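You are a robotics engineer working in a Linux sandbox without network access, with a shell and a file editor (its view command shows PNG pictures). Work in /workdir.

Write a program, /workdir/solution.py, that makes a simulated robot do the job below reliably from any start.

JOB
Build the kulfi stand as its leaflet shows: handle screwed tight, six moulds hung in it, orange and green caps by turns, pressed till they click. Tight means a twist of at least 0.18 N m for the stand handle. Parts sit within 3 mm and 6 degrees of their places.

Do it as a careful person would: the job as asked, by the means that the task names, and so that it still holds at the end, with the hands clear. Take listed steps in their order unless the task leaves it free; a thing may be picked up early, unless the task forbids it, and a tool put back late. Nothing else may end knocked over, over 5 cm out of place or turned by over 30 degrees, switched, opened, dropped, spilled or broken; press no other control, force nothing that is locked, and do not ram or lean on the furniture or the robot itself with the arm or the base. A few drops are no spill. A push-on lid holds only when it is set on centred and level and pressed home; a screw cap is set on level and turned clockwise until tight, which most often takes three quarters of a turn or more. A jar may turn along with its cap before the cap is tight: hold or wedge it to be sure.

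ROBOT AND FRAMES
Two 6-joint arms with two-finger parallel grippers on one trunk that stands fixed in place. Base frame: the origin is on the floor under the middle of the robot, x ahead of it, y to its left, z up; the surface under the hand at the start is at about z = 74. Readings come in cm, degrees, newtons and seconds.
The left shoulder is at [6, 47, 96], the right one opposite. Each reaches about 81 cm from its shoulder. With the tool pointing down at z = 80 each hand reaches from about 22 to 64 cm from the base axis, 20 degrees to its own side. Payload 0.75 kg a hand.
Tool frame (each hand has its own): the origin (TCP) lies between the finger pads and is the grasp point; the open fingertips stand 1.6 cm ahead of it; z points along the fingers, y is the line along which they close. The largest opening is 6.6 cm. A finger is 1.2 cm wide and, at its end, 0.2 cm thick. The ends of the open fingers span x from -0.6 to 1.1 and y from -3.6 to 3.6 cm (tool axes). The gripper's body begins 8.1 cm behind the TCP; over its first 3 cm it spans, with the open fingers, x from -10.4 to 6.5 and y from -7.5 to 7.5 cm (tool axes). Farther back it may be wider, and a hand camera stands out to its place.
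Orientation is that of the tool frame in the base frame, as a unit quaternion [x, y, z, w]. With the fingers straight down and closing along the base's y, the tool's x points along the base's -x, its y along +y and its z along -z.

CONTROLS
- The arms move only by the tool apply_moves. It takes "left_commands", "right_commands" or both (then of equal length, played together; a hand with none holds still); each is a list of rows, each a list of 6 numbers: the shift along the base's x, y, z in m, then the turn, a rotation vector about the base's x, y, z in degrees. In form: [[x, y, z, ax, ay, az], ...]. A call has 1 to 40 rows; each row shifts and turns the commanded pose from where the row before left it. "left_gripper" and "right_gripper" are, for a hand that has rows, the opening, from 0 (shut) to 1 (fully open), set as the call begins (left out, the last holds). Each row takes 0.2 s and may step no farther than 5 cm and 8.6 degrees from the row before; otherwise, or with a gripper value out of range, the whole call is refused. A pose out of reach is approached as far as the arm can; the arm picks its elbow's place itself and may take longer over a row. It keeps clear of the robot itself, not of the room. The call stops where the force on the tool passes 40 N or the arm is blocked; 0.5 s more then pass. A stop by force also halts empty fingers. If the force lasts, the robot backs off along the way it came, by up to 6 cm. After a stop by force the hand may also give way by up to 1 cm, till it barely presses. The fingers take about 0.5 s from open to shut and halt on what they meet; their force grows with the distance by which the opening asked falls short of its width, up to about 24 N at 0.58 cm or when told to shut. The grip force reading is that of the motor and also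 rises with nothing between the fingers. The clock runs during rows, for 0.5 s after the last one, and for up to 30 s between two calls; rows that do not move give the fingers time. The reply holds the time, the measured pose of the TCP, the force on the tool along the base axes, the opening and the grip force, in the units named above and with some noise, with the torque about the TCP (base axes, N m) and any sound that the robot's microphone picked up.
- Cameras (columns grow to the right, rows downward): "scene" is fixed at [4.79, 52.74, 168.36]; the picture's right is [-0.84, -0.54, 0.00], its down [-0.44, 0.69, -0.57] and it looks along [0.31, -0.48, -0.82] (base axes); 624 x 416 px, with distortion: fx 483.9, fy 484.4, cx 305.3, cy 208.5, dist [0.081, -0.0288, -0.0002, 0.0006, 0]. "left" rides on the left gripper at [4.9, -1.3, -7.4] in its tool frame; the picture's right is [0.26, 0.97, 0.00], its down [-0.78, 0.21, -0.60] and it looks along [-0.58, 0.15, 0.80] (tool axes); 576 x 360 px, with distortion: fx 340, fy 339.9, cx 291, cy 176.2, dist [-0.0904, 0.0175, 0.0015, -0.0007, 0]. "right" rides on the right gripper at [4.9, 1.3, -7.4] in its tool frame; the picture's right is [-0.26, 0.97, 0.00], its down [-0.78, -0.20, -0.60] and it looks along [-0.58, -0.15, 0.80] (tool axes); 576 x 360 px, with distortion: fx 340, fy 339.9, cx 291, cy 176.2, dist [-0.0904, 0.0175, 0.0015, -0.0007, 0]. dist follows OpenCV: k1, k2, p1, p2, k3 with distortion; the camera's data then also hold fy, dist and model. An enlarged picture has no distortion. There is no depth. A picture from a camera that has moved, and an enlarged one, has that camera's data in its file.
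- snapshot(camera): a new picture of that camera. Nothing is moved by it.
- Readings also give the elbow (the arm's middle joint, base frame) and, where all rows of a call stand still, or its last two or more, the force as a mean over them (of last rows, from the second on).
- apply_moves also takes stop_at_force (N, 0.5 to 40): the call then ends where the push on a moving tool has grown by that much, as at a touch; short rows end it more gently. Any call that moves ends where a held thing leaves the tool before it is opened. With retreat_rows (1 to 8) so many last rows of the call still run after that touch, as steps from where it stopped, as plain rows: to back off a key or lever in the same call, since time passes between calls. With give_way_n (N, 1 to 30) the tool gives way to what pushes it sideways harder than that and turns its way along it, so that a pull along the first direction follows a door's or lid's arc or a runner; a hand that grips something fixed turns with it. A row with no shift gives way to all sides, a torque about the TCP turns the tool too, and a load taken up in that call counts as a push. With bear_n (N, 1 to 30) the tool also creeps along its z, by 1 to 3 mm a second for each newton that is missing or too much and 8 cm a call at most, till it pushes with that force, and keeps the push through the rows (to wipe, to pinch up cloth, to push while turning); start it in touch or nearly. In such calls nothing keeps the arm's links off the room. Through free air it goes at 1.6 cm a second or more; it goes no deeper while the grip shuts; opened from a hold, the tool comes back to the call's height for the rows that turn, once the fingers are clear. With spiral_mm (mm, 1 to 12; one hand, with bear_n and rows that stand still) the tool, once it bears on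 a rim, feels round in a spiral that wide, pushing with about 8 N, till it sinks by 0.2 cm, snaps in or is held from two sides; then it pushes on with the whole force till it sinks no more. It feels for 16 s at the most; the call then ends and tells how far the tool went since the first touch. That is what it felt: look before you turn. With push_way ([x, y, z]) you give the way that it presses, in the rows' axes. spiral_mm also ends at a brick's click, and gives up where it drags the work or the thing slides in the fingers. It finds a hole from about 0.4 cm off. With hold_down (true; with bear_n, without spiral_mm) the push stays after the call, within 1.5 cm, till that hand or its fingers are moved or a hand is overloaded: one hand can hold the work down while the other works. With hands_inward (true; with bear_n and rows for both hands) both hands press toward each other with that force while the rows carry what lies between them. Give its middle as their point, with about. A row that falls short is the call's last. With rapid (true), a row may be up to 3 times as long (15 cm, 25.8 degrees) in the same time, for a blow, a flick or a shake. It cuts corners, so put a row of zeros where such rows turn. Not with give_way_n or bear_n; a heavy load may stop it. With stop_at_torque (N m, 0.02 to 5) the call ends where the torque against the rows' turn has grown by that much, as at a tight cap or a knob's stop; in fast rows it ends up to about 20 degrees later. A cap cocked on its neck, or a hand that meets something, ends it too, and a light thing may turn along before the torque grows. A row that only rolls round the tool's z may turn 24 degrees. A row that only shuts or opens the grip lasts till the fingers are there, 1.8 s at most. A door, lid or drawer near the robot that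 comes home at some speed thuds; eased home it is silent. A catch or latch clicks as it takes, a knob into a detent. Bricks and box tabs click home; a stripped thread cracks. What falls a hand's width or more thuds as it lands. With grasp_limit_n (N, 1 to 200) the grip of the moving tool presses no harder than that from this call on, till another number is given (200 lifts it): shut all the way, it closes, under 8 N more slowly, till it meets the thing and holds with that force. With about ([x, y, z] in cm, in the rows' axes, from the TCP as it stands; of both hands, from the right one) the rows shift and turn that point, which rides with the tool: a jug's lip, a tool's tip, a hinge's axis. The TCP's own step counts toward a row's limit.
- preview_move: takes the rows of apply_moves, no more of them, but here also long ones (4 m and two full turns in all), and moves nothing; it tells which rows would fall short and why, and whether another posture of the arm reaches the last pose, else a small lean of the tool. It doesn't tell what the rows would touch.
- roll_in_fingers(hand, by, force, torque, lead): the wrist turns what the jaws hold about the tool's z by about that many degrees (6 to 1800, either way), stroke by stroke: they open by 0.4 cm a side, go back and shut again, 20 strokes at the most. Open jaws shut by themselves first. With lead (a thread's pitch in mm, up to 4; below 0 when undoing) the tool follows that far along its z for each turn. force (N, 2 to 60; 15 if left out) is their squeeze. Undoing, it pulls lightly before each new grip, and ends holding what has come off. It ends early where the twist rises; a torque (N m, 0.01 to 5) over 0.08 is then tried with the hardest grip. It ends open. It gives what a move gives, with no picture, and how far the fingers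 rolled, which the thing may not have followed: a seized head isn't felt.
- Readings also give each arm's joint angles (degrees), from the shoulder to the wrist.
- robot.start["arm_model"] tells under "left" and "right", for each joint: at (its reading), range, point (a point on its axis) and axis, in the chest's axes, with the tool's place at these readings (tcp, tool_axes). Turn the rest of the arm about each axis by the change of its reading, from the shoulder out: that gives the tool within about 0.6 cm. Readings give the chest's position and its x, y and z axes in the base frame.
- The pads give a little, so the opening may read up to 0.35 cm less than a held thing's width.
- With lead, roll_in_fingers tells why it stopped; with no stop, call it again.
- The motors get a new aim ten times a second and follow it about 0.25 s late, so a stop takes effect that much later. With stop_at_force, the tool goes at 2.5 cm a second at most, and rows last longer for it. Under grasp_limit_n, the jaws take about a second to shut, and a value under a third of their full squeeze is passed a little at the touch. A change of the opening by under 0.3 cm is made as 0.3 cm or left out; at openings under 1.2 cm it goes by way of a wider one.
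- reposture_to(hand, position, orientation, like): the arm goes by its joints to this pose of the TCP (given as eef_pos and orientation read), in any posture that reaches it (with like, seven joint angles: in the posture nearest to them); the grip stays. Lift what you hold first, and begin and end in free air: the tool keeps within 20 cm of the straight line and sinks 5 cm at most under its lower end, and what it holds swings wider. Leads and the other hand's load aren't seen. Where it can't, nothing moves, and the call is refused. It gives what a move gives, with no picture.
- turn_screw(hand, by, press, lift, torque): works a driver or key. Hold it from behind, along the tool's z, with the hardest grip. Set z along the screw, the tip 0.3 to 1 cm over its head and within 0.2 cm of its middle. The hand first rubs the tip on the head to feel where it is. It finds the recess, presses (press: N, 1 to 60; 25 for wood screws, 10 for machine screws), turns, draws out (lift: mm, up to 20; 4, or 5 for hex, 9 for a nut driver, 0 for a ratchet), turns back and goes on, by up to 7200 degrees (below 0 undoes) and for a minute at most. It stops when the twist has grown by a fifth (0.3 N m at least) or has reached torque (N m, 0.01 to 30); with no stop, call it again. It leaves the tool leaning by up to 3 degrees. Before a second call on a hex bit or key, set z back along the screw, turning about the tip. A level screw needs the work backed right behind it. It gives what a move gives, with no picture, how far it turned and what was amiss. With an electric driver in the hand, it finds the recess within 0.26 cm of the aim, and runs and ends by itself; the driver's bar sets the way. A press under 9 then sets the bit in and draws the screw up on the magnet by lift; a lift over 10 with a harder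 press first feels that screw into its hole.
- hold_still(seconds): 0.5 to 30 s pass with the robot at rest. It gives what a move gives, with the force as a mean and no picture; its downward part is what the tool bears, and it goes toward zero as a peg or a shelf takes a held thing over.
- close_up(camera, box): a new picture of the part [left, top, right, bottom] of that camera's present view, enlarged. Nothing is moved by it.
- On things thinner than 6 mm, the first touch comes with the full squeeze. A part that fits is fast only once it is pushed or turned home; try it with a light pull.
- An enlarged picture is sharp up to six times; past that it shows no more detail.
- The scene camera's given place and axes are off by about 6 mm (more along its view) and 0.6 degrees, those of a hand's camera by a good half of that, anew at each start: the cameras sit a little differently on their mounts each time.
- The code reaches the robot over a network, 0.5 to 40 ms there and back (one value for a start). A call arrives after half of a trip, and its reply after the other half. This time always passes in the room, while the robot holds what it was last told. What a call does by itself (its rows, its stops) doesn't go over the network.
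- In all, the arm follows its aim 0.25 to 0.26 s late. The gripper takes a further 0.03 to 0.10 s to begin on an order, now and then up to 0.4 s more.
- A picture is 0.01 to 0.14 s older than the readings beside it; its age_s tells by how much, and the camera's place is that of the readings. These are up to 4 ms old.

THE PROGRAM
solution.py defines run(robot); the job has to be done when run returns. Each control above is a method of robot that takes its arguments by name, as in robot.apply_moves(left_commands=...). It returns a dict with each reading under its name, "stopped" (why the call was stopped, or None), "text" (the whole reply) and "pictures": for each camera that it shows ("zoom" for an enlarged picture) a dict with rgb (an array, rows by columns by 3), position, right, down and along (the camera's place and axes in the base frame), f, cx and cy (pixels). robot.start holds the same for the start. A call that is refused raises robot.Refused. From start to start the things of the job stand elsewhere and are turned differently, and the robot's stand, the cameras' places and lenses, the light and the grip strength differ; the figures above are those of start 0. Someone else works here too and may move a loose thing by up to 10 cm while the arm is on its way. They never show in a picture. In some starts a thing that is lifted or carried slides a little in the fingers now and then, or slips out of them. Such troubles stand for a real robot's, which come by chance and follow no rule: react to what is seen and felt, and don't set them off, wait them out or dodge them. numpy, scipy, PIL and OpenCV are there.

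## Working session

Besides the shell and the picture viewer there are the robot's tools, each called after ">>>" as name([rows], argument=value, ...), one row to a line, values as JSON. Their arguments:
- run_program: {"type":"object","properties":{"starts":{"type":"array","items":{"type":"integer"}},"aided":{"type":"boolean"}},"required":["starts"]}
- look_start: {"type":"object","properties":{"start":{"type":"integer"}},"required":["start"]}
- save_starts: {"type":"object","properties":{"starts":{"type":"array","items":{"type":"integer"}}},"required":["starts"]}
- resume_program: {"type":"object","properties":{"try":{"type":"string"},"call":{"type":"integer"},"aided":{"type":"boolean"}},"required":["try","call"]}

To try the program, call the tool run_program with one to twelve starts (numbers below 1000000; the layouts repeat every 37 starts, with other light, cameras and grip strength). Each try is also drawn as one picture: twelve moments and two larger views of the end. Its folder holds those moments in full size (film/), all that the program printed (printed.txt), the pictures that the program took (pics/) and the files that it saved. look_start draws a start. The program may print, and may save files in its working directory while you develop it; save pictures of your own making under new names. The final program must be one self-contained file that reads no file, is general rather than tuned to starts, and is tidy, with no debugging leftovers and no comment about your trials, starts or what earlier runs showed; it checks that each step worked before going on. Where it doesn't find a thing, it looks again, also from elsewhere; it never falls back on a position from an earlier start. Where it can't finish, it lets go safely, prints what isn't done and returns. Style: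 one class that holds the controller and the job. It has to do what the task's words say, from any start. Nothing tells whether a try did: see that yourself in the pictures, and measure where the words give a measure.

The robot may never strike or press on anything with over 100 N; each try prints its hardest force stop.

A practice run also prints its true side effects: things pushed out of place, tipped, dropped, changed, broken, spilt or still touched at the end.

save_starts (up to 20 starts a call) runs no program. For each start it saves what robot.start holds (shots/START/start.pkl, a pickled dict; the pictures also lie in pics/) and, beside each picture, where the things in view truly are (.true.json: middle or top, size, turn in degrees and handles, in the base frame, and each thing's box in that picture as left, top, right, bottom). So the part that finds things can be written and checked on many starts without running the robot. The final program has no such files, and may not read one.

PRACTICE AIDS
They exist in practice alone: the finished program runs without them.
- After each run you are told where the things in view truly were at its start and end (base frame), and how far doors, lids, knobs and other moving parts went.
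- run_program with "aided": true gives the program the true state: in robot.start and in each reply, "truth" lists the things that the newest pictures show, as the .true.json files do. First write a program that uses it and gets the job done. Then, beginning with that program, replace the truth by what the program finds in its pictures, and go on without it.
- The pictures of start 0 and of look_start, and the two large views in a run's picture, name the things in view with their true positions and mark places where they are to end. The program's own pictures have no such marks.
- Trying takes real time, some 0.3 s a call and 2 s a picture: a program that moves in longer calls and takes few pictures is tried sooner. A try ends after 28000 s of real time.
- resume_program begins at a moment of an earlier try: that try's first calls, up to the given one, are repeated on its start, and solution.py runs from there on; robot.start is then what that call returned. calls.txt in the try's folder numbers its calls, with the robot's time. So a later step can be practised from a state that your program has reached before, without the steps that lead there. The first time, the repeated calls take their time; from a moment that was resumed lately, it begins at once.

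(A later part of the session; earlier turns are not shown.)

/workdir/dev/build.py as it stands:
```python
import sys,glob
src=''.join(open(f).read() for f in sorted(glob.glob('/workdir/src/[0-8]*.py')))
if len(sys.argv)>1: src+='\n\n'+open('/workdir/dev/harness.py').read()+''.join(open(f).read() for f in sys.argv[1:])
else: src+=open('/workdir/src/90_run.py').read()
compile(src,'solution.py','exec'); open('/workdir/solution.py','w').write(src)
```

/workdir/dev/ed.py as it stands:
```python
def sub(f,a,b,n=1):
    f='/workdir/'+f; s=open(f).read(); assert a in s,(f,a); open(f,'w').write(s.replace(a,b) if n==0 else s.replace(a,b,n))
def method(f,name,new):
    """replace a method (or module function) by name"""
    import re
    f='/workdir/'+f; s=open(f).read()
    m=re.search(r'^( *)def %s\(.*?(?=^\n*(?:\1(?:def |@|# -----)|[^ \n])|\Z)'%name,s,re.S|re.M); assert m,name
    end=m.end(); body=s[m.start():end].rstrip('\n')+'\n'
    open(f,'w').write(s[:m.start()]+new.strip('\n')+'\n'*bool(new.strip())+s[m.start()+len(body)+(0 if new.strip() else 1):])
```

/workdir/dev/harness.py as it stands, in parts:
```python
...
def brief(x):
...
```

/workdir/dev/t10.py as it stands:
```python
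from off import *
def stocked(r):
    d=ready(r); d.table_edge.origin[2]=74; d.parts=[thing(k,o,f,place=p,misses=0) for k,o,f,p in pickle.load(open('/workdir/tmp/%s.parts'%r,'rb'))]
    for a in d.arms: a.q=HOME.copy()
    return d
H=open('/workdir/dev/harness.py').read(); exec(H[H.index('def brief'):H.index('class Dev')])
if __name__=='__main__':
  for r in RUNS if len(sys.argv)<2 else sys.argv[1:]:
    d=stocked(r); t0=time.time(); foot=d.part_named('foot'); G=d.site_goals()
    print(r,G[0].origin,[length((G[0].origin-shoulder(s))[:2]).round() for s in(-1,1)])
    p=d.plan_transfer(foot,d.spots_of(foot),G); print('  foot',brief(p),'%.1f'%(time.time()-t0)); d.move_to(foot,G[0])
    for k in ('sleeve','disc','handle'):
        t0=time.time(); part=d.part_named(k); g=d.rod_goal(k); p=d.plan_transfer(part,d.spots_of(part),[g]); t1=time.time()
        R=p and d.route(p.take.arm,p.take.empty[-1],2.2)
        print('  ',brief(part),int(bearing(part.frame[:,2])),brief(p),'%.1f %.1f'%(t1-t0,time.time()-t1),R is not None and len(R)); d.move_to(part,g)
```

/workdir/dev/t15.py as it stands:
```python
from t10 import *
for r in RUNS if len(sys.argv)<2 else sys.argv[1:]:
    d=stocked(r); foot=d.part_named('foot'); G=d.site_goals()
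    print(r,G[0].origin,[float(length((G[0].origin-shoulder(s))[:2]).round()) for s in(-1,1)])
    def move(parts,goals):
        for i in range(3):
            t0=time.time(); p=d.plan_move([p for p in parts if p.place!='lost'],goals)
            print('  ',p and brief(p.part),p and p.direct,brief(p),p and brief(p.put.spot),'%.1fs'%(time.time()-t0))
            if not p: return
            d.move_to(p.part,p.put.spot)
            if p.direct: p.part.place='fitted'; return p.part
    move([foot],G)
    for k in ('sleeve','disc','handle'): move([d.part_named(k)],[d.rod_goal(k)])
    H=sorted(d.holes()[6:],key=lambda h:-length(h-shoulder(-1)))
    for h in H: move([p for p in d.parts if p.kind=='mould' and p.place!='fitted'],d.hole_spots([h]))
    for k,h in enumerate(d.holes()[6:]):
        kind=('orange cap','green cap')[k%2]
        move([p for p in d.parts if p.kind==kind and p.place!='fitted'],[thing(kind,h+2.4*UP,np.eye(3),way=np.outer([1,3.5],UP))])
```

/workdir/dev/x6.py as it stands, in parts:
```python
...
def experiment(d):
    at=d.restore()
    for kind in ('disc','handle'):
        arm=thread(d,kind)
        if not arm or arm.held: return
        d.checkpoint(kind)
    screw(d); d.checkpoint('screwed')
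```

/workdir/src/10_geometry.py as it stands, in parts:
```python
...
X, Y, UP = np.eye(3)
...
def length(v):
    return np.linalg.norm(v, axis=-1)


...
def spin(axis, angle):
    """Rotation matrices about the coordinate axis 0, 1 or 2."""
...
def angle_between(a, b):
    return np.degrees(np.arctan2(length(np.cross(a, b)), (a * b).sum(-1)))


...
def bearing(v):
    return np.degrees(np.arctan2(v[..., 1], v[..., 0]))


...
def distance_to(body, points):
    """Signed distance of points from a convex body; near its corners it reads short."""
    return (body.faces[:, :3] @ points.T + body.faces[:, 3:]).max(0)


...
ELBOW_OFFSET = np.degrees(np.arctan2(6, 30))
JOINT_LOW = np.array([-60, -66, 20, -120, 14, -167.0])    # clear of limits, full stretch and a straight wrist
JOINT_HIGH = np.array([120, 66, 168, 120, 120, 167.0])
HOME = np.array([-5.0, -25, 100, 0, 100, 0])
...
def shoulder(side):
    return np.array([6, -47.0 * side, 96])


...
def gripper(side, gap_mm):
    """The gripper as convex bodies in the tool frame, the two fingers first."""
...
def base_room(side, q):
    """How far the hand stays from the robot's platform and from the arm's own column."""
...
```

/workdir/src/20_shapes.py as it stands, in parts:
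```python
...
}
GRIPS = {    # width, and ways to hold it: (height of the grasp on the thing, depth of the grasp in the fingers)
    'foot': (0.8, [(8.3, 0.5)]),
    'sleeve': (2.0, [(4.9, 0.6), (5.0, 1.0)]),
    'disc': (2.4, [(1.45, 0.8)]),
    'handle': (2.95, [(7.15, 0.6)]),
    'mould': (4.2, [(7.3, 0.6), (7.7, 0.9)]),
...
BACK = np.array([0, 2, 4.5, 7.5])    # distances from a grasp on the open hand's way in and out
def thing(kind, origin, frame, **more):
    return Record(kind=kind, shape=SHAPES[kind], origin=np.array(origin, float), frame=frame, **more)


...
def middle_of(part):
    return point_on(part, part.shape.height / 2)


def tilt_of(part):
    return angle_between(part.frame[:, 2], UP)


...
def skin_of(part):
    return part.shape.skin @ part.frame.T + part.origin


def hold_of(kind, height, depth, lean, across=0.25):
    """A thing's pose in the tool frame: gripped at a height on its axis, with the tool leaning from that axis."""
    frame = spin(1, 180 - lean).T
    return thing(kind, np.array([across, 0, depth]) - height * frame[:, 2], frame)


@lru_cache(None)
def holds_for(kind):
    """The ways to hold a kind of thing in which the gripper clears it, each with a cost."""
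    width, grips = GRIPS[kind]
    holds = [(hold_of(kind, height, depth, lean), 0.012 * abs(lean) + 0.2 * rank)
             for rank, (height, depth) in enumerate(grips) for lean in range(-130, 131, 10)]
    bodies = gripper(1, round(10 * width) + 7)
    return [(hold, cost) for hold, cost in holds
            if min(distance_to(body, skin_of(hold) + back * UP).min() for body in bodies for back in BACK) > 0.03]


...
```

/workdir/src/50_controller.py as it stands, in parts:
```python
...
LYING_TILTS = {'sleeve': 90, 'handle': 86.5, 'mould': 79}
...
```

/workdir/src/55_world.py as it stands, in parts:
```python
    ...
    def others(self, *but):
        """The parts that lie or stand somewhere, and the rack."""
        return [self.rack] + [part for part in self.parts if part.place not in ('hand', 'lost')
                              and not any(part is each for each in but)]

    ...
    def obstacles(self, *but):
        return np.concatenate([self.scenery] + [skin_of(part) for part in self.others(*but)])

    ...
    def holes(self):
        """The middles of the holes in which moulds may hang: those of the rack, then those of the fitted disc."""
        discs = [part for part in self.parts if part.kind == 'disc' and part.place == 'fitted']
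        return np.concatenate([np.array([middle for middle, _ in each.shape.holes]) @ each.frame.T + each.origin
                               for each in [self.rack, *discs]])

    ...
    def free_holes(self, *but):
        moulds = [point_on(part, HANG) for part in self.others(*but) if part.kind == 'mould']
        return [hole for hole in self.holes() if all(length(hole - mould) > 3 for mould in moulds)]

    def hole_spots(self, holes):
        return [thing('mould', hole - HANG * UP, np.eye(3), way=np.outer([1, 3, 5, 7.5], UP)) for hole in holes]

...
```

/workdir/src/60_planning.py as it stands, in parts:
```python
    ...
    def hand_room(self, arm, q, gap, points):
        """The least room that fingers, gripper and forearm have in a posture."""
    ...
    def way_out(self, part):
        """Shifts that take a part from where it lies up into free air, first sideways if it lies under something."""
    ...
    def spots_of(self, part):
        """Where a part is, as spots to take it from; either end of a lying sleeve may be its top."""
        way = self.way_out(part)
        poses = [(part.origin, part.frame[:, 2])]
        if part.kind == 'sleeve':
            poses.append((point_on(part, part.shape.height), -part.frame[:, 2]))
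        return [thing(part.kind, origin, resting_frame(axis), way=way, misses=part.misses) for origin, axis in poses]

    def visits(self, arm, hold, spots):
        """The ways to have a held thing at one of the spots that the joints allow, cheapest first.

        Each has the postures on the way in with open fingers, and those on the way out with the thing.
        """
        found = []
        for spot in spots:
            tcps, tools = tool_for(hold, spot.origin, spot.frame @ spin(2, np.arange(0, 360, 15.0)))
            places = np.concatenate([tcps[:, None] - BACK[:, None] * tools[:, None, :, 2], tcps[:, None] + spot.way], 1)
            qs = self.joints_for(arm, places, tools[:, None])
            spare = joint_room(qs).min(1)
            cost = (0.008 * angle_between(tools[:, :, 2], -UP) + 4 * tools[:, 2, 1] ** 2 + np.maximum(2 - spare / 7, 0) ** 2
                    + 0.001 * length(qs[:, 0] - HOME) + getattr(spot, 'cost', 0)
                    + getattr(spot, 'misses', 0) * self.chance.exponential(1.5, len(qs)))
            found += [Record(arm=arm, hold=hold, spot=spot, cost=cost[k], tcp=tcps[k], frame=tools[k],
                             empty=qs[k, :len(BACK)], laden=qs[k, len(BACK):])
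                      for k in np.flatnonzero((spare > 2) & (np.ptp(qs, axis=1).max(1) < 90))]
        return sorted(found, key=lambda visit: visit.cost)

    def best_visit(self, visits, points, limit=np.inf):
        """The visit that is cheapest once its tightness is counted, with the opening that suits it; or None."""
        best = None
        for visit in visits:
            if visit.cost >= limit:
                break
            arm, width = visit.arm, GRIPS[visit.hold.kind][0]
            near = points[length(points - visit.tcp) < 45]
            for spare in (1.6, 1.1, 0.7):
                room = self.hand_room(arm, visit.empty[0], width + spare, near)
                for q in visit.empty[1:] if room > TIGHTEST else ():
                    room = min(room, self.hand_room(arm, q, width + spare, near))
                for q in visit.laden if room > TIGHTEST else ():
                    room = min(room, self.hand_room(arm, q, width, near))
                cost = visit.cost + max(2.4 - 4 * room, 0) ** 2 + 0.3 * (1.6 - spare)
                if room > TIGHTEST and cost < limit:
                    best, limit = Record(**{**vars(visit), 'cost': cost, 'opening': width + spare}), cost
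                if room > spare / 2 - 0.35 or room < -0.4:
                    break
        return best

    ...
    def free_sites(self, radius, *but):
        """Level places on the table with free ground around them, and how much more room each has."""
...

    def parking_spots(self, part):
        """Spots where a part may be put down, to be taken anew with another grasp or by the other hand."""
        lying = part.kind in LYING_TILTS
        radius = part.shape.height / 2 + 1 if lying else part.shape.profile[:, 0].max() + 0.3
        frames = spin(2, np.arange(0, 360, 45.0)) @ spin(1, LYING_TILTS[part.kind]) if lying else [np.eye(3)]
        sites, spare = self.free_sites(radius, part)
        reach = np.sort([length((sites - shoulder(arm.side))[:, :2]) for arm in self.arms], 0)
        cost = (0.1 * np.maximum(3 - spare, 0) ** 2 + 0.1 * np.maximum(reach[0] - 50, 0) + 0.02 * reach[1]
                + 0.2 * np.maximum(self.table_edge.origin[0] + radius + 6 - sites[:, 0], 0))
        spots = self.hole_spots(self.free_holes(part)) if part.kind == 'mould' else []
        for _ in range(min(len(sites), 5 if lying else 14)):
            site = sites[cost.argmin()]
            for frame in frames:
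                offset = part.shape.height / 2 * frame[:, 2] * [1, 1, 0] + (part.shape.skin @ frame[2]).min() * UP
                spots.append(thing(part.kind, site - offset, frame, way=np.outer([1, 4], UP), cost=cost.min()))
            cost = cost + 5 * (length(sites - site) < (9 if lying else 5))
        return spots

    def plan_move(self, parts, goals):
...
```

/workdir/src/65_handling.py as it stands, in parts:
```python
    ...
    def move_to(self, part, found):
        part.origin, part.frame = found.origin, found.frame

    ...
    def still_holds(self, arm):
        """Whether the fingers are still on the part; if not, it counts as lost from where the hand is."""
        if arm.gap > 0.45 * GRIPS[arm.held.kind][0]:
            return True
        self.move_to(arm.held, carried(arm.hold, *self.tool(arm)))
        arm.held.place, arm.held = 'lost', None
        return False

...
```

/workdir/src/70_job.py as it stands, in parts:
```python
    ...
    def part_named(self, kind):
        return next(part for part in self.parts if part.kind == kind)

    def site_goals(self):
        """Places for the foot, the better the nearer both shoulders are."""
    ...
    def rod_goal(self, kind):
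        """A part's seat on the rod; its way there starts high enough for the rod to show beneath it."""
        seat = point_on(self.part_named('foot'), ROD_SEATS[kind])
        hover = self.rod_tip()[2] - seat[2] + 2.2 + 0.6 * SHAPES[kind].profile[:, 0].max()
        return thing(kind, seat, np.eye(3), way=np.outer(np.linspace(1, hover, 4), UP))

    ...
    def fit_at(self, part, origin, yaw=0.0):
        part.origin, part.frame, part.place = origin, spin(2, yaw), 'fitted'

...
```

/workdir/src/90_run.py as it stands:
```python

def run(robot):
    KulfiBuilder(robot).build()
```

```bash
cd /workdir/dev && W=230 ../p 1 | tail -22; cat > t16.py <<'E'
from t10 import *
def why(d,part,spots):
    pts=d.obstacles(part)
    for arm in d.arms:
        out=[]
        for hold,c in holds_for(part.kind):
            V=d.visits(arm,hold,spots); b=d.best_visit(V,pts)
            lean=angle_between(hold.frame[:,2],-UP)*np.sign(hold.frame[0,2])
            if V: out.append('%.0f:%s'%(lean,'%.1f'%b.cost if b else 'x%d'%len(V)))
        print('   ',arm.name,' '.join(out))
if __name__=='__main__':
  for r,k,n in (('010_start1','handle',0),('010_start35','handle',0),('010_start35','mould',1),('010_start27','mould',1)):
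    d=stocked(r); foot=d.part_named('foot'); G=d.site_goals(); d.move_to(foot,G[0]); foot.place='fitted'
    for kk in ('sleeve','disc'): d.fit_at(d.part_named(kk),d.rod_goal(kk).origin)
    for part in [p for p in d.parts if p.kind==k and tilt_of(p)>45]:
        print(r,brief(part),int(bearing(part.frame[:,2])),d.way_out(part)[-1]); why(d,part,d.spots_of(part))
        print('  goal'); why(d,part,[d.rod_goal(k)] if k=='handle' else d.hole_spots(d.holes()[6:]))
        print('  ',[middle_of(s)[:2].round() for s in d.parking_spots(part) if tilt_of(s)>45][::8])
E
python3 t16.py | cut -c1-420
```

```text
[202 211s] measure_hold = disc[ 51.13 -34.67  80.82] t0.2 s0.79 d0.03 off[0.33 0.43 0.22] tilt0
[205 216s] measure_hold = disc[28.02  0.37 93.48] t0.7 s0.90 d0.03 off[0.32 0.37 0.38] tilt1
[205 216s] bring = visit(right lean-1 tilt1 az-117 c0.11 o4.0)
[205 216s] CHECKPOINT hoverdisc
[214 232s] look_at [28.15  0.31 88.53] 8.45 2 [26, 33, 42] [55, 64, 72] [left] = [pic209, pic214]
[214 232s] measure_stand = True
[214 232s] measure_hold = disc[27.98  0.22 93.16] t0.7 s0.84 d0.02 off[0.28 0.22 0.06] tilt1
[214 232s] sight = [pic209, pic214]
[220 238s] lower right [28.26  0.08 83.07] [0. 0. 1.] 0.30 = 0.21
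[220 238s] find_rod right = True
[222 240s] lower right [28.27  0.15 80.88] [0. 0. 1.] 0.40 = 1.56
[222 240s] tcp[28.65  1.   85.12] gap2.28 F[-3.6 -5.1 16.2] T[-0.31, 0.22, -0.02]
[228 244s] release right 4.00 = pic228
[229 244s] off[0.34 0.46 1.43] tilt0 {'name': 'holed disc', 'centre': [28.0, -0.1, 82.0], 'size': [17.6, 17.6, 2.0], 'yaw': -44.0, 'tilt': 0, 'foot_top_z': [81.0, 83.0]} off[0.21 0.18 0.08] tilt0
[229 244s] CHECKPOINT disc
[229 244s] > fetch [handle[24.03 17.84 76.02] t94.3] [handle[28.25  0.08 87.27] t0.0]
[237 254s]  look_at [24.03 17.84 76.02] 5.46 = [pic234, pic237]
[237 254s]  rate = handle[24.11 17.78 75.73] t93.6 s0.72 r1.56 d0.03 off[0.11 0.18 0.03] tilt94
[237 254s]  confirm handle[24.11 17.78 75.73] t93.6 = None
[237 254s]  plan_move = None
[237 254s] fetch = None
[237 254s] real 72 s, cpu 7 s
010_start1 handle[24.01 17.86 75.98] t93.5 -144 [0.  0.  4.5]
    left 130:x9 120:x6 110:x5 100:x4 90:x4 80:x5 70:x6 60:x8 50:x8 40:x8 30:x7 20:x6 -20:x8 -30:x8 -40:x10 -50:x10 -60:x10 -70:x7 -80:x6 -90:x4 -100:x4 -110:x5 -120:x5 -130:x7
    right 90:x1 80:x4 70:x4 60:x2 50:x2 40:x2 30:x2 -30:x1 -40:x2 -50:x2 -60:x2 -70:x4 -80:x3
  goal
    left 110:x3 100:x4 90:x6 80:4.7 70:0.7 60:0.6 50:0.5 40:0.4 30:0.4 20:0.3 10:0.2 -0:0.1 -10:0.2 -20:0.3 -30:0.3 -40:0.5 -50:0.6 -60:0.6 -70:0.7 -80:0.8 -90:0.9 -100:x4 -110:x3
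    right 110:x2 100:x4 90:x6 80:0.8 70:0.7 60:0.6 50:0.5 40:0.4 30:0.4 20:0.3 10:0.2 -0:0.1 -10:0.2 -20:0.3 -30:0.3 -40:0.5 -50:0.5 -60:0.6 -70:0.7 -80:0.8 -90:0.9 -100:1.0 -110:x2
   [array([ 41., -12.]), array([ 46., -28.]), array([ 54., -33.]), array([ 50., -16.]), array([ 48., -40.])]
010_start35 handle[31.65 17.15 75.28] t87.4 83 [0.  0.  4.5]
    left 130:x7 120:x8 110:x9 100:x10 90:x10 80:x5 70:x5 60:x6 50:x5 40:x6 30:x6 20:x8 10:x15 -0:x22 -10:x17 -20:x10 -30:x7 -40:x7 -50:x6 -60:x6 -70:x5 -80:x5 -90:x9 -100:x8 -110:x7 -120:x6 -130:x5
    right 
  goal
    left 100:x2 90:x4 80:x5 70:1.0 60:0.6 50:0.5 40:0.5 30:0.4 20:0.3 -20:0.3 -30:0.3 -40:0.4 -50:0.5 -60:0.6 -70:0.7 -80:0.8 -90:4.2 -100:x2
    right 110:x1 100:x4 90:x5 80:0.8 70:0.7 60:0.6 50:0.5 40:0.4 30:0.4 20:0.3 10:0.2 -0:0.1 -10:0.2 -20:0.3 -30:0.3 -40:0.4 -50:0.5 -60:0.6 -70:0.7 -80:0.8 -90:0.9 -100:1.0 -110:x1
   [array([ 46., -20.]), array([ 55., -43.]), array([ 53., -14.]), array([ 37., -21.]), array([ 61., -36.])]
010_start35 mould[53.83  1.81 76.16] t91.5 -94 [0.  0.  4.5]
    left 130:x1 120:x1 110:x1 100:x1 -100:x2 -110:x2 -120:x1 -130:x1 130:x1 120:x1 110:x1 100:x1 -100:x2 -110:x2 -120:x1 -130:x1
    right 80:x3 70:x3 60:x1 50:x2 40:x2 30:x2 -30:x3 -40:x3 -50:x2 -60:x1 -70:x2 -80:x2 80:x3 70:x3 60:4.2 50:x2 40:x2 30:x2 20:x1 -20:x1 -30:x3 -40:x3 -50:x2 -60:3.9 -70:x2 -80:x2
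  goal
    left 100:x2 90:x10 80:x19 70:x31 60:0.6 50:0.5 40:0.5 30:0.4 20:0.3 10:0.2 -0:0.1 -10:0.2 -20:0.3 -30:0.4 -40:0.5 -50:0.6 -60:0.7 -70:0.9 -80:x22 -90:x11 -100:x2 100:x2 90:x11 80:x22 70:5.6 60:0.6 50:0.5 40:0.5 30:0.4 20:0.3 10:0.2 -0:0.1 -10:0.2 -20:0.3 -30:0.4 -40:0.4 -50:0.6 -60:0.7 -70:0.7 -80:x23 -90:x11 -100:x3
    right 100:x13 90:x26 80:x32 70:0.7 60:0.6 50:0.5 40:0.4 30:0.3 20:0.3 10:0.2 -0:0.1 -10:0.2 -20:0.3 -30:0.4 -40:0.5 -50:0.6 -60:0.6 -70:0.7 -80:0.8 -90:2.6 -100:x9 100:x13 90:x27 80:x33 70:0.7 60:0.6 50:0.5 40:0.4 30:0.3 20:0.3 10:0.2 -0:0.1 -10:0.2 -20:0.3 -30:0.3 -40:0.5 -50:0.6 -60:0.6 -70:0.7 -80:0.8 -90:0.9 -100:x9
   [array([ 47., -20.]), array([ 55., -43.]), array([ 53., -13.]), array([ 38., -21.]), array([ 58., -21.])]
010_start27 mould[70.22 40.61 76.09] t83.2 0 [1.5 0.  4.5]
    left 130:x2 120:x2 -120:x2 -130:x2 130:x2 120:x1 -120:x2 -130:x2
    right 
  goal
    left 100:x15 90:x28 80:x36 70:x45 60:0.6 50:0.5 40:0.4 30:0.3 20:0.3 10:0.2 -0:0.1 -10:0.2 -20:0.3 -30:0.4 -40:0.5 -50:0.6 -60:0.6 -70:0.7 -80:2.4 -90:x27 -100:x10 100:x15 90:x29 80:x36 70:3.5 60:0.6 50:0.5 40:0.4 30:0.3 20:0.3 10:0.2 -0:0.1 -10:0.2 -20:0.3 -30:0.3 -40:0.5 -50:0.6 -60:0.6 -70:0.7 -80:0.9 -90:x27 -100:x11
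    right 100:x1 90:x10 80:x19 70:0.7 60:0.6 50:0.5 40:0.5 30:0.4 20:0.3 10:0.2 -0:0.1 -10:0.2 -20:0.3 -30:0.4 -40:0.5 -50:0.6 -60:0.6 -70:0.7 -80:0.8 -90:3.8 -100:x1 100:x1 90:x11 80:x20 70:0.7 60:0.6 50:0.5 40:0.5 30:0.4 20:0.3 10:0.2 -0:0.1 -10:0.2 -20:0.3 -30:0.4 -40:0.4 -50:0.6 -60:0.6 -70:0.7 -80:0.8 -90:2.0 -100:x2
   [array([ 54., -27.]), array([52., 15.]), array([ 55., -17.]), array([55.,  6.]), array([61., 14.])]
```

```bash
cd /workdir/dev && cat >> t16.py <<'E'
def limit(d,part,top=8):
    res=[]
    named={('%s%s'%(p.kind,middle_of(p).round())):skin_of(p) for p in d.others(part)}; named['scenery']=d.scenery; pts=d.obstacles(part)
    for arm in d.arms:
        for hold,c in holds_for(part.kind):
            w=getattr(hold,'width',None) or GRIPS[part.kind][0]
            for v in d.visits(arm,hold,d.spots_of(part)):
                res.append((min(d.hand_room(arm,q,w+.7,pts) for q in [*v.empty,*v.laden]),v,w))
    for r,v,w in sorted(res,key=lambda e:-e[0])[:top]:
        Q=[*v.empty,*v.laden]; g=min(d.hand_room(v.arm,q,w+.7,np.zeros((0,3))) for q in Q)
        rooms={k:min(d.hand_room(v.arm,q,w+.7,P) for q in Q) for k,P in named.items()}
        v.opening=0; print('   %.2f'%r,brief(v),v.empty[0].round(),'base %.2f'%min(base_room(v.arm.side,q) for q in Q),'ground %.2f'%g,{k:round(float(x),2) for k,x in rooms.items() if x<min(g,.5)-1e-6})
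E
cat > t17.py <<'E'
from t16 import *
for r,k in (('010_start1','handle'),('010_start35','handle'),('010_start27','mould')):
    d=stocked(r); foot=d.part_named('foot'); G=d.site_goals(); d.move_to(foot,G[0]); foot.place='fitted'
    for kk in ('sleeve','disc'): d.fit_at(d.part_named(kk),d.rod_goal(kk).origin)
    if k=='mould': d.parts=[p for p in d.parts if p.kind!='mould' or tilt_of(p)>45]
    for part in [p for p in d.parts if p.kind==k and tilt_of(p)>45]:
        print(r,brief(part)); limit(d,part,5)
E
python3 t17.py | cut -c1-250; grep -n "fall short" -r ../runs/01[2-5]*/printed.txt | cut -c1-330 | head -12
```

```text
010_start1 handle[24.01 17.86 75.98] t93.5
   -0.72 visit(left lean100 tilt16 az-142 c0.53 o0.0) [ 58.  31. 110.  10.  55.  88.] base -0.72 ground -0.72 {}
   -0.86 visit(left lean-120 tilt39 az51 c1.44 o0.0) [  49.   41.   99.   26.   74. -102.] base 0.21 ground -0.23 {'disc[28.  0. 82.]': -0.46, 'mould[28. 23. 79.]': -0.86}
   -0.94 visit(left lean-120 tilt50 az57 c2.53 o0.0) [ 49.  49.  87.  25.  89. -93.] base 0.39 ground -0.47 {'rack[41. 21. 75.]': -0.94, 'disc[28.  0. 82.]': -0.61}
   -1.06 visit(left lean-100 tilt16 az38 c0.53 o0.0) [ 59.  31. 109.  11.  55. -92.] base -1.06 ground -1.06 {}
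   -1.08 visit(left lean-110 tilt22 az41 c0.58 o0.0) [  54.   31.  110.   21.   56. -103.] base -0.51 ground -0.51 {'mould[28. 23. 79.]': -1.08}
010_start35 handle[31.65 17.15 75.28] t87.4
   0.75 visit(left lean90 tilt3 az84 c0.13 o0.0) [ 48.  29. 112.  -3.  41. -46.] base 5.15 ground 0.75 {}
   0.74 visit(left lean-90 tilt3 az-96 c0.19 o0.0) [ 47.  29. 113.  -3.  41. 133.] base 5.21 ground 0.74 {}
   0.72 visit(left lean-80 tilt7 az-96 c0.21 o0.0) [ 43.  26. 118.  12.  32. 117.] base 5.43 ground 0.72 {}
   0.70 visit(left lean80 tilt7 az84 c0.18 o0.0) [ 43.  27. 118.  12.  33. -62.] base 5.37 ground 0.70 {}
   0.69 visit(left lean100 tilt13 az84 c0.20 o0.0) [ 51.  33. 106. -11.  51. -37.] base 4.87 ground 0.69 {}
010_start27 mould[70.22 40.61 76.09] t83.2
   -0.47 visit(left lean-120 tilt37 az-179 c2.37 o0.0) [  7.  59.  58. -12.  27.  15.] base 33.19 ground 1.92 {'rack[49. 35. 75.]': -0.47}
   -0.53 visit(left lean-120 tilt39 az-170 c2.59 o0.0) [  2.  59.  59.  25.  26. -15.] base 33.16 ground 1.26 {'rack[49. 35. 75.]': -0.53}
   -0.81 visit(left lean-120 tilt37 az-179 c2.27 o0.0) [  7.  58.  59. -12.  26.  15.] base 32.97 ground 1.63 {'rack[49. 35. 75.]': -0.81}
   -0.87 visit(left lean-120 tilt39 az-170 c2.50 o0.0) [  2.  58.  60.  25.  25. -15.] base 32.94 ground 0.98 {'rack[49. 35. 75.]': -0.87}
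   -1.69 visit(left lean-130 tilt54 az-154 c3.07 o0.0) [ -1.  58.  69.  83.  23. -65.] base 29.56 ground 0.71 {'rack[49. 35. 75.]': -1.69}
../runs/013_start1/printed.txt:2:[60, 40, 80, 0, 60, 0] 17 [ 30.93   3.82 100.12] ['stopped', 'text', 'left hand would fall short', 'pictures'] left hand would fall short: row 15, 16, 17 (row 15: the arm would meet the other arm; short by 3.4 cm and 3.0 degrees; no clear posture reaches the last pose from here; it does with the 
../runs/013_start1/printed.txt:3:[80, 50, 80, -30, 90, -100] 28 [14.65 -2.06 91.4 ] ['stopped', 'text', 'left hand would fall short', 'pictures'] left hand would fall short: row 19, 20, 21, 22, 23, 24, 25, 26, 27, 28 (row 19: the arm would meet the other arm; short by 1.6 cm and 5.0 degrees; no clear posture reaches the last pos
../runs/013_start1/printed.txt:4:[90, 50, 80, -30, 90, -100] 29 [ 6.   -2.82 91.4 ] ['stopped', 'text', 'left hand would fall short', 'pictures'] left hand would fall short: row 18, 19, 20, 21, 22, 23, 24, 25, 26, 27, 28, 29 (row 18: the arm would meet the other arm; short by 1.3 cm and 4.0 degrees; no clear posture reaches the 
../runs/013_start1/printed.txt:5:[103, 52, 79, -76, 91, -101] 33 [-5.24 -1.69 90.06] ['stopped', 'text', 'left hand would fall short', 'pictures'] left hand would fall short: row 20, 21, 22, 23, 24, 25, 26, 27, 28, 29, 30, 31, 32, 33 (row 20: the arm would meet the other arm; short by 2.1 cm and 7.0 degrees; no clear posture rea
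../runs/013_start1/printed.txt:6:[90, 20, 80, 0, 80, 0] 18 [  6.     1.56 116.93] ['stopped', 'text', 'left hand would fall short', 'pictures'] left hand would fall short: row 13, 14, 15, 16, 17, 18 (row 13: the arm would meet the other arm; short by 2.1 cm and 3.0 degrees; another posture of the arm reaches the last pose)
../runs/013_start1/printed.txt:8:[80, 60, 40, 0, 80, 0] 23 [ 16.16 -10.64 100.59] ['stopped', 'text', 'left hand would fall short', 'pictures'] left hand would fall short: row 17, 18, 19, 20, 21, 22, 23 (row 17: the arm would meet the other arm; short by 0.8 cm and 1.0 degrees; no clear posture reaches the last pose from here)
../runs/013_start1/printed.txt:9:[70, 60, 40, -90, 90, 0] 18 [ 26.02  -8.   100.59] ['stopped', 'text', 'left hand would fall short', 'pictures'] left hand would fall short: row 15, 16, 17, 18 (row 15: the arm would meet the other arm; short by 4.6 cm and 7.0 degrees; no clear posture reaches the last pose from here)
../runs/013_start1/printed.txt:10:[10, 10, 160, 0, 20, 0] 13 [22.08 44.16 94.96] ['stopped', 'text', 'left hand would fall short', 'pictures'] left hand would fall short: row 12, 13 (row 12: the arm would meet the robot's body; short by 2.4 cm and 1.0 degrees; no clear posture reaches the last pose from here)
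../runs/013_start1/printed.txt:11:[20, 30, 150, 60, 60, -90] 14 [24.98 40.09 88.98] ['stopped', 'text', 'left hand would fall short', 'pictures'] left hand would fall short: row 12, 13, 14 (row 12: the arm would meet the robot's body; short by 2.4 cm and 2.0 degrees; no clear posture reaches the last pose from here)
```

```bash
cd /workdir && python3 - <<'E'
import sys,re; sys.path.insert(0,'dev')
from ed import *
s=open('src/20_shapes.py').read()
a=s.index('GRIPS = {'); b=s.index('BACK = ')
s=s[:a]+'''GRIPS = {    # ways to hold a thing: height of the grasp on it, depth of the grasp in the fingers, cost
    'foot': [(8.3, 0.5, 0)],
    'sleeve': [(4.9, 0.6, 0), (5.0, 1.0, 0.3), (3.4, 0.9, 0.8)],
    'disc': [(1.45, 0.8, 0)],
    'handle': [(7.15, 0.6, 0), (7.15, 1.1, 0.8), (4.6, 0.9, 0.5), (2.8, 0.9, 1.5)],
    'mould': [(7.3, 0.6, 0), (7.7, 0.9, 0.3), (6.2, 1.0, 1.0)],
    'orange cap': [(0.95, 0.9, 0)],
    'green cap': [(0.95, 0.9, 0)],
}
'''+s[b:]
open('src/20_shapes.py','w').write(s)
method('src/20_shapes.py','holds_for','''
def holds_for(kind):
    """The ways to hold a kind of thing in which the gripper clears it, each with a cost."""
    holds = [(hold_of(kind, height, depth, lean), cost + 0.012 * abs(lean) + 0.1 * (lean % 10))
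             for height, depth, cost in GRIPS[kind] for lean in range(-135, 136, 5)]
    return [(hold, cost) for hold, cost in holds
            if min(distance_to(body, skin_of(hold) + back * UP).min()
                   for body in gripper(1, round(10 * width_of(hold)) + 7) for back in BACK) > 0.03]
''')
sub('src/20_shapes.py','''@lru_cache(None)
def holds_for''','''def width_of(hold):
    """How wide a thing is where the pads meet it."""
    radii, heights = hold.shape.profile.T
    return 2 * np.interp((np.array([0.25, 0, 0.8]) - hold.origin) @ hold.frame[:, 2], heights, radii)


@lru_cache(None)
def holds_for''')
sub('src/60_planning.py','GRIPS[visit.hold.kind][0]','width_of(visit.hold)')
sub('src/60_planning.py','room < -0.4','room < -0.85')
sub('src/60_planning.py','(spare > 2) &','(spare > 1) &')
sub('src/65_handling.py','GRIPS[part.kind][0]','width_of(hold)')
sub('src/65_handling.py','arm.gap > 0.45 * GRIPS[arm.held.kind][0]','arm.gap > 0.35')
sub('src/10_geometry.py','[-60, -66, 20, -120, 14, -167.0]','[-60, -66, 18, -120, 14, -170.0]')
sub('src/10_geometry.py','[120, 66, 168, 120, 120, 167.0]','[120, 69.3, 168, 120, 122, 170.0]')
method('src/60_planning.py','parking_spots','''
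    def parking_spots(self, part):
        """Spots where a part may be put down, to be taken anew with another grasp or by the other hand."""
        lying = part.kind in LYING_TILTS
        radius = part.shape.height / 2 + 1 if lying else part.shape.profile[:, 0].max() + 0.3
        frames = spin(2, np.arange(0, 360, 45.0)) @ spin(1, LYING_TILTS[part.kind]) if lying else [np.eye(3)]
        sites, spare = self.free_sites(radius, part)
        left, right = (length((sites - shoulder(arm.side))[:, :2]) for arm in self.arms)
        cost = 0.1 * np.maximum(3 - spare, 0) ** 2 + 0.2 * np.maximum(self.table_edge.origin[0] + 10 - sites[:, 0], 0)
        spots = self.hole_spots(self.free_holes(part)) if part.kind == 'mould' else []
        for reach in [np.maximum(left, right), left, right][:len(sites)] * (2 if lying else 5):
            best = (cost + 0.1 * np.maximum(reach - 45, 0)).argmin()
            for frame in frames:
                offset = part.shape.height / 2 * frame[:, 2] * [1, 1, 0] + (part.shape.skin @ frame[2]).min() * UP
                spots.append(thing(part.kind, sites[best] - offset, frame, way=np.outer([1, 4], UP)))
            cost = cost + 5 * (length(sites - sites[best]) < (8 if lying else 4))
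        return spots
''')
s=open('dev/t16.py').read().replace("getattr(hold,'width',None) or GRIPS[part.kind][0]","width_of(hold)"); open('dev/t16.py','w').write(s)
E
cd dev; timeout 570 python3 t15.py 010_start1 010_start35 010_start27 2>&1 | grep -v 'True plan([01]\.' | cut -c1-220
```

```text
010_start1 [28.24  0.04 74.  ] [52.0, 52.0]
   handle[24.01 17.86 75.98] t93.5 False plan(9.81 visit(left lean90 tilt4 az-145 c0.96 o3.2) -> visit(left lean90 tilt3 az-90 c6.28 o3.2)) handle[44.64  0.08 75.33] t86.5 18.1s
010_start35 [38.31 -4.79 74.  ] [61.0, 53.0]
   mould[65.42  3.95 79.3 ] t0.3 True plan(3.21 visit(left lean-50 tilt50 az154 c1.74 o5.8) -> visit(left lean-50 tilt50 az180 c0.57 o5.8)) mould[32.11 -4.79 80.38] t0.0 0.3s
   mould[53.83  1.81 76.16] t91.5 True plan(8.13 visit(right lean35 tilt58 az-116 c5.92 o5.8) -> visit(right lean35 tilt35 az-30 c0.98 o5.3)) mould[35.21  0.58 80.38] t0.0 34.0s
   green cap[ 52.18 -29.41  75.54] t1.8 True plan(2.11 visit(right lean10 tilt8 az-154 c0.79 o6.4) -> visit(right lean10 tilt10 az120 c1.20 o5.9)) green cap[ 41.41 -10.16  84.58] t0.0 1.7s
010_start27 [38.04  6.26 74.  ] [52.0, 62.0]
   handle[40.09 21.79 76.08] t92.4 True plan(3.05 visit(left lean-90 tilt2 az146 c0.26 o4.0) -> visit(left lean-90 tilt90 az-105 c0.91 o4.5)) handle[38.04  6.26 87.2 ] t0.0 0.3s
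   mould[70.22 40.61 76.09] t83.2 False plan(12.84 visit(left lean-110 tilt27 az-179 c2.34 o5.8) -> visit(left lean-110 tilt31 az90 c8.18 o5.8)) mould[51.55 16.24 75.81] t79.0 30.7s
   mould[51.55 16.24 75.81] t79.0 True plan(4.79 visit(left lean-80 tilt1 az90 c0.84 o5.3) -> visit(left lean-80 tilt80 az90 c2.69 o5.3)) mould[34.94 11.63 80.38] t0.0 0.7s
   orange cap[ 32.03 -16.13  75.18] t11.1 True plan(2.26 visit(right lean40 tilt29 az-170 c0.33 o6.4) -> visit(right lean40 tilt40 az105 c1.45 o6.4)) orange cap[44.24  6.26 84.58] t0.0 1.6s
   green cap[50.58 -6.94 75.58] t14.9 False plan(10.27 visit(right lean20 tilt10 az65 c0.47 o6.4) -> visit(right lean20 tilt20 az-165 c9.56 o6.4)) green cap[ 38.91 -14.74  75.6 ] t0.0 11.4s
   green cap[ 38.91 -14.74  75.6 ] t0.0 True plan(5.27 visit(left lean40 tilt40 az-45 c3.54 o6.4) -> visit(left lean40 tilt40 az-105 c1.25 o6.4)) green cap[41.14 11.63 84.58] t0.0 22.2s
   orange cap[37.14 -7.1  75.6 ] t15.6 True plan(2.18 visit(right lean-40 tilt25 az-73 c0.36 o6.4) -> visit(right lean-40 tilt40 az-165 c1.35 o6.4)) orange cap[34.94 11.63 84.58] t0.0 1.2s
   orange cap[ 44.54 -20.14  75.49] t1.9 True plan(2.50 visit(right lean-0 tilt2 az-148 c1.54 o6.4) -> visit(right lean-0 tilt0 az-90 c0.96 o6.4)) orange cap[34.94  0.89 84.58] t0.0 1.1s
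   green cap[ 44.51 -27.95  75.48] t1.9 True plan(4.70 visit(right lean10 tilt8 az-156 c2.79 o6.4) -> visit(right lean10 tilt10 az120 c1.79 o5.9)) green cap[41.14  0.89 84.58] t0.0 1.0s
```

```bash
cd /workdir && sed -i "s/for kind in ('disc','handle'):/for kind in ('disc','handle')[['sleeve','disc','handle'].index(at.replace('hover','')) - at.startswith('hover'):]:/" dev/x6.py && python3 dev/build.py dev/x6.py; ls runs/018_start1/*.pkl; tail -3 runs/018_start1/calls.txt
```

```text
runs/018_start1/ck_205_hoverdisc.pkl
runs/018_start1/ck_229_disc.pkl
runs/018_start1/log.pkl
runs/018_start1/views.pkl
235 251.1 s preview_move
236 254.4 s apply_moves
237 254.4 s close_up
```

>>> resume_program(try="018_start1", call=229, aided=true)

```text
start 1: the program ran to its end; ended at 399 s after 150 calls; force stops 0; side effects: none; picture: runs/019_start1/film.png
truly, at the start (base frame, cm): kulfi stand foot middle [34.2, -8.6, 79.1], turned 2.0 degrees; black sleeve middle [55.6, 7.4, 76.9], turned -61.0 degrees; holed disc middle [50.5, -35.1, 75.8], turned -88.0 degrees; kulfi mould middle [41.4, 32.8, 79.1], turned 159.0 degrees; kulfi mould middle [45.0, 25.0, 79.5], turned 90.0 degrees; kulfi mould middle [53.0, 25.0, 79.5], turned 90.0 degrees; kulfi mould middle [28.3, 22.6, 79.1], turned 53.0 degrees; kulfi mould middle [45.0, 17.0, 79.5], turned 90.0 degrees; kulfi mould middle [53.0, 17.0, 79.5], turned 90.0 degrees; stand handle middle [24.0, 17.6, 75.7], turned 129.0 degrees; orange cap middle [24.5, -25.7, 75.3], turned -92.0 degrees; green cap middle [26.6, -46.3, 75.5], turned 120.0 degrees; orange cap middle [25.3, -35.6, 75.4], turned 98.0 degrees; green cap middle [31.2, -21.7, 75.3], turned 5.0 degrees; orange cap middle [37.0,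 -35.4, 75.6], turned 92.0 degrees; green cap middle [37.2, -43.2, 75.6], turned 92.0 degrees
truly, at the end (base frame, cm): kulfi stand foot middle [28.1, -0.1, 79.1], turned 22.0 degrees; holed disc middle [28.1, -0.1, 82.0], turned -44.0 degrees; kulfi mould middle [41.4, 32.8, 79.1], turned 159.0 degrees; kulfi mould middle [45.0, 25.0, 79.5], turned 90.0 degrees; kulfi mould middle [53.0, 25.0, 79.5], turned 90.0 degrees; kulfi mould middle [28.3, 22.6, 79.1], turned 53.0 degrees; kulfi mould middle [45.0, 17.0, 79.5], turned 90.0 degrees; kulfi mould middle [53.0, 17.0, 79.5], turned 90.0 degrees; stand handle middle [28.1, -0.1, 87.6], turned 89.0 degrees; orange cap middle [24.5, -25.7, 75.3], turned -92.0 degrees; green cap middle [26.6, -46.3, 75.5], turned 120.0 degrees; orange cap middle [25.3, -35.6, 75.4], turned 98.0 degrees; green cap middle [31.2, -21.7, 75.3], turned 5.0 degrees; orange cap middle [37.0, -35.4, 75.6], turned 92.0 degrees; green cap middle [37.2, -43.2, 75.6], turned 92.0 degrees; mould board middle [40.5, 21.0, 77.4], turned -90.0 degrees
```

```bash
cd /workdir && W=260 ./p 1 | head -120
```

```text
/workdir/runs/019_start1
[229 244s] RESTORED /workdir/runs/018_start1/ck_229_disc.pkl
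[229 244s] > fetch [handle[24.03 17.84 76.02] t94.3] [handle[28.25  0.08 87.27] t0.0]
[237 255s]  look_at [24.03 17.84 76.02] 5.46 = [pic234, pic237]
[237 255s]  rate = handle[24.1  17.76 75.71] t93.7 s0.69 r1.50 d0.03 off[0.1  0.16 0.01] tilt94
[237 255s]  confirm handle[24.1  17.76 75.71] t93.7 = None
[237 255s]  plan_move = plan(9.72 visit(left lean90 tilt4 az-145 c1.03 o3.2) -> visit(left lean90 tilt3 az-90 c6.12 o3.2))
[237 255s]  > take handle[24.1  17.76 75.71] t93.7 visit(left lean90 tilt4 az-145 c1.03 o3.2)
[241 278s]   rate = handle[24.12 17.8  75.62] t93.2 s0.81 r1.68 d0.10 off[ 0.12  0.2  -0.08] tilt94
[244 280s]   rate = handle[24.09 17.79 75.69] t93.7 s0.76 r1.64 d0.06 off[ 0.09  0.19 -0.01] tilt94
[251 286s]   lift = True
[251 286s]  take = True
[251 286s]  > set_down left [handle[44.66  0.25 75.33] t86.5]
[252 286s]   measure_hold = handle[24.   17.79 80.28] t92.0 s0.78 d0.07 off[0.1  0.09 0.18] tilt94
[255 292s]   measure_hold = handle[44.72  0.24 79.47] t84.9 s0.74 d0.06 off[0.22 0.24 0.17] tilt88
[255 292s]   bring = visit(left lean88 tilt2 az-91 c6.86 o3.2)
[265 297s]   lower left [44.66  4.44 74.93] [-0.   -1.    0.06] 0.30 = 0.43
[271 302s]   release left 3.16 = pic271
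[271 302s]   rate = handle[44.72  0.45 75.31] t87.0 s0.82 r1.66 d0.13 off[0.22 0.35 0.01] tilt87
[271 302s]  set_down = True
[271 302s]  plan_move = plan(1.37 visit(right lean30 tilt57 az-91 c0.64 o4.5) -> visit(right lean30 tilt30 az165 c0.37 o4.5))
[271 302s]  > take handle[44.72  0.45 75.31] t87.0 visit(right lean30 tilt57 az-91 c0.64 o4.5)
[277 314s]   rate = handle[44.59  0.17 75.72] t86.8 s0.53 r0.95 d0.09 off[0.09 0.07 0.42] tilt87
[280 315s]   rate = handle[44.59  0.24 75.69] t87.1 s0.53 r0.81 d0.05 off[0.09 0.14 0.39] tilt87
[287 321s]   lift = True
[287 321s]  take = True
[287 321s] fetch = right
[288 321s] measure_hold = handle[44.61  0.29 79.84] t86.7 s0.42 d0.10 off[0.21 0.19 0.24] tilt86
[291 330s] measure_hold = handle[28.3  -0.03 91.5 ] t1.1 s0.69 d0.08 off[0.3  0.27 0.5 ] tilt1
[291 330s] bring = visit(right lean29 tilt29 az165 c0.36 o4.5)
[291 330s] CHECKPOINT hoverhandle
[298 344s] look_at [28.32  0.   85.79] 6.01 2 [26, 33, 42] [55, 64, 72] [left] = [pic295, pic298]
[298 344s] measure_stand = True
[298 344s] measure_hold = handle[28.19 -0.06 91.07] t1.1 s0.73 d0.03 off[0.29 0.24 0.07] tilt1
[298 344s] sight = [pic295, pic298]
[304 348s] lower right [28.31  0.09 83.96] [0. 0. 1.] 0.30 = 0.20
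[305 348s] tcp[28.99  0.01 92.18] gap2.76 F[1.3 2.1 4. ] T[-0.13, 0.15, 0.07] {'name': 'stand handle', 'centre': [28.1, -0.2, 88.3], 'size': [2.9, 2.9, 8.4], 'yaw': 29.0, 'tilt': 0, 'foot_top_z': [84.1, 92.5]} {'name': 'kulfi stand foot', 'centre': [28.0, -0.1
[307 349s] lower right [28.31  0.09 83.46] [0. 0. 1.] 0.30 = 0.11
[308 349s] tcp[28.9   0.07 91.58] gap2.76 F[-0.2  2.6  2. ] T[-0.27, 0.12, 0.07] {'name': 'stand handle', 'centre': [28.0, -0.1, 87.7], 'size': [2.9, 2.9, 8.4], 'yaw': 29.0, 'tilt': 0, 'foot_top_z': [83.5, 91.9]} {'name': 'kulfi stand foot', 'centre': [28.0, -
[310 350s] lower right [28.31  0.09 82.96] [0. 0. 1.] 0.30 = 0.60
[311 350s] tcp[28.91  0.09 91.58] gap2.76 F[1.7 2.1 8.7] T[-0.3, 0.11, 0.05] {'name': 'stand handle', 'centre': [28.0, -0.1, 87.7], 'size': [2.9, 2.9, 8.4], 'yaw': 29.0, 'tilt': 0, 'foot_top_z': [83.5, 91.9]} {'name': 'kulfi stand foot', 'centre': [28.0, -0.1,
[313 352s] lower right [28.31  0.09 82.56] [0. 0. 1.] 0.30 = 0.99
[314 352s] tcp[28.91  0.1  91.56] gap2.76 F[ 1.6  2.4 17. ] T[-0.32, 0.07, 0.07] {'name': 'stand handle', 'centre': [28.0, -0.1, 87.7], 'size': [2.9, 2.9, 8.4], 'yaw': 29.0, 'tilt': 0, 'foot_top_z': [83.5, 91.9]} {'name': 'kulfi stand foot', 'centre': [28.0, -
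[320 356s] release right 4.52 = pic320
[321 356s] off[0.25 0.27 0.05] tilt0 {'name': 'stand handle', 'centre': [28.0, -0.1, 87.7], 'size': [2.9, 2.9, 8.4], 'yaw': 29.0, 'tilt': 0, 'foot_top_z': [83.5, 91.9]} off[0.26 0.18 0.06] tilt0
[321 356s] CHECKPOINT handle
[329 368s] look_at [28.3   0.08 87.26] 7 2 = [pic326, pic329]
[329 368s] handle handle[28.29  0.14 87.78] t0.3 s0.65 d0.03 off[0.29 0.24 0.08] tilt0 {'name': 'stand handle', 'centre': [28.0, -0.1, 87.7], 'size': [2.9, 2.9, 8.4], 'yaw': 29.0, 'tilt': 0, 'foot_top_z': [83.5, 91.9]}
[333 373s] own view handle[28.31  0.07 87.85] t0.1 s0.71 d0.04 off[0.31 0.17 0.15] tilt0
[343 379s] tcp[28.34  0.08 91.28] gap4.55 F[-1.8  3.6 -2.9] T[-0.15, -0.04, 0.04] [ 64.35  36.35  63.78   1.07  80.63 148.26]
[344 380s] tcp[28.3   0.03 91.34] gap2.76 F[ 0.5 -1.4 -0.3] T[0.09, 0.05, -0.01]
[344 380s] CHECKPOINT gripped
[346 381s] tcp[28.28  0.06 91.33] gap2.76 F[ 2.2 -4.4  7.4] T[0.28, 0.08, -0.01]
[349 383s] 0 0 q7 118.7 lag -0.35 tcp[28.22  0.06 91.33] gap2.76 F[-2.6  3.4 -0.2] T[-0.06, 0.04, 0.02] [[kulfi st, 22.00, [74.00, 84.20]], [holed di, -44.00, [81.00, 83.00]], [stand ha, 0.00, [83.50, 91.90]]]
[352 385s] 0 1 q7 88.6 lag -0.23 tcp[28.2   0.08 91.32] gap2.76 F[-0.3  2.6  0.3] T[0.0, 0.06, 0.07] [[kulfi st, 22.00, [74.00, 84.20]], [holed di, -44.00, [81.00, 83.00]], [stand ha, -30.00, [83.50, 91.90]]]
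[355 386s] 0 2 q7 58.9 lag -0.54 tcp[28.2   0.1  91.32] gap2.76 F[-0.6  3.8 -0.3] T[-0.24, 0.01, 0.07] [[kulfi st, 21.00, [74.00, 84.20]], [holed di, -44.00, [81.00, 83.00]], [stand ha, -60.00, [83.50, 91.90]]]
[358 388s] 0 3 q7 28.7 lag -0.35 tcp[28.22  0.13 91.32] gap2.76 F[-2.3  5.8 -0.2] T[-0.23, 0.08, 0.1] [[kulfi st, 21.00, [74.00, 84.20]], [holed di, -44.00, [81.00, 83.00]], [stand ha, -90.00, [83.50, 91.90]]]
[361 390s] 0 4 q7 -1.4 lag -0.27 tcp[28.27  0.15 91.31] gap2.76 F[-2.3  7.7  0.9] T[-0.24, 0.11, 0.02] [[kulfi st, 21.00, [74.00, 84.20]], [holed di, -44.00, [81.00, 83.00]], [stand ha, -120.00, [83.40, 91.90]]]
[364 392s] 0 5 q7 -31.1 lag -0.61 tcp[28.29  0.11 91.27] gap2.76 F[ 1.4  1.2 -1. ] T[-0.02, 0.29, 0.03] [[kulfi st, 21.00, [74.00, 84.20]], [holed di, -44.00, [81.00, 83.00]], [stand ha, -150.00, [83.40, 91.80]]]
[367 393s] 0 6 q7 -61.4 lag -0.29 tcp[28.33  0.11 91.26] gap2.76 F[ 2.5 -1.3 -0.1] T[0.01, 0.1, 0.05] [[kulfi st, 21.00, [74.00, 84.20]], [holed di, -44.00, [81.00, 83.00]], [stand ha, 179.00, [83.40, 91.80]]]
[370 395s] 0 7 q7 -91.4 lag -0.25 tcp[28.36  0.11 91.27] gap2.76 F[-0.1  0.9 -0.5] T[0.03, 0.06, 0.04] [[kulfi st, 21.00, [74.00, 84.20]], [holed di, -44.00, [81.00, 83.00]], [stand ha, 149.00, [83.40, 91.80]]]
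[373 397s] 0 8 q7 -121.4 lag -0.31 tcp[28.36  0.12 91.27] gap2.76 F[1.1 0.8 0.8] T[-0.04, 0.07, 0.02] [[kulfi st, 21.00, [74.00, 84.20]], [holed di, -44.00, [81.00, 83.00]], [stand ha, 119.00, [83.40, 91.80]]]
[376 398s] 0 9 q7 -151.4 lag -0.26 tcp[28.37  0.1  91.25] gap2.76 F[-1.   3.5  0.6] T[-0.31, 0.09, 0.06] [[kulfi st, 22.00, [74.00, 84.20]], [holed di, -44.00, [81.00, 83.00]], [stand ha, 89.00, [83.40, 91.80]]]
                         ~~~~~~~~~^^^^^^^^^^^^^^^^^^^^^^^^^^^^^^^^^^^^^^^^^^^^^^^^^^^^^^^^^^
  File "solution.py", line 928, in command
    reply = self.call('apply_moves', **batch, **options)
  File "solution.py", line 1713, in call
    r=super().call(control,**kw); s.n+=1; s.now=r.get('time_s',s.now)
  File "solution.py", line 863, in call
    reply = getattr(self.robot, control)(**arguments)
           ~~~~~~~~~~~~^^
Refused: row 1 steps farther than a row can; nothing moved
[378 399s] real 163 s, cpu 23 s
```

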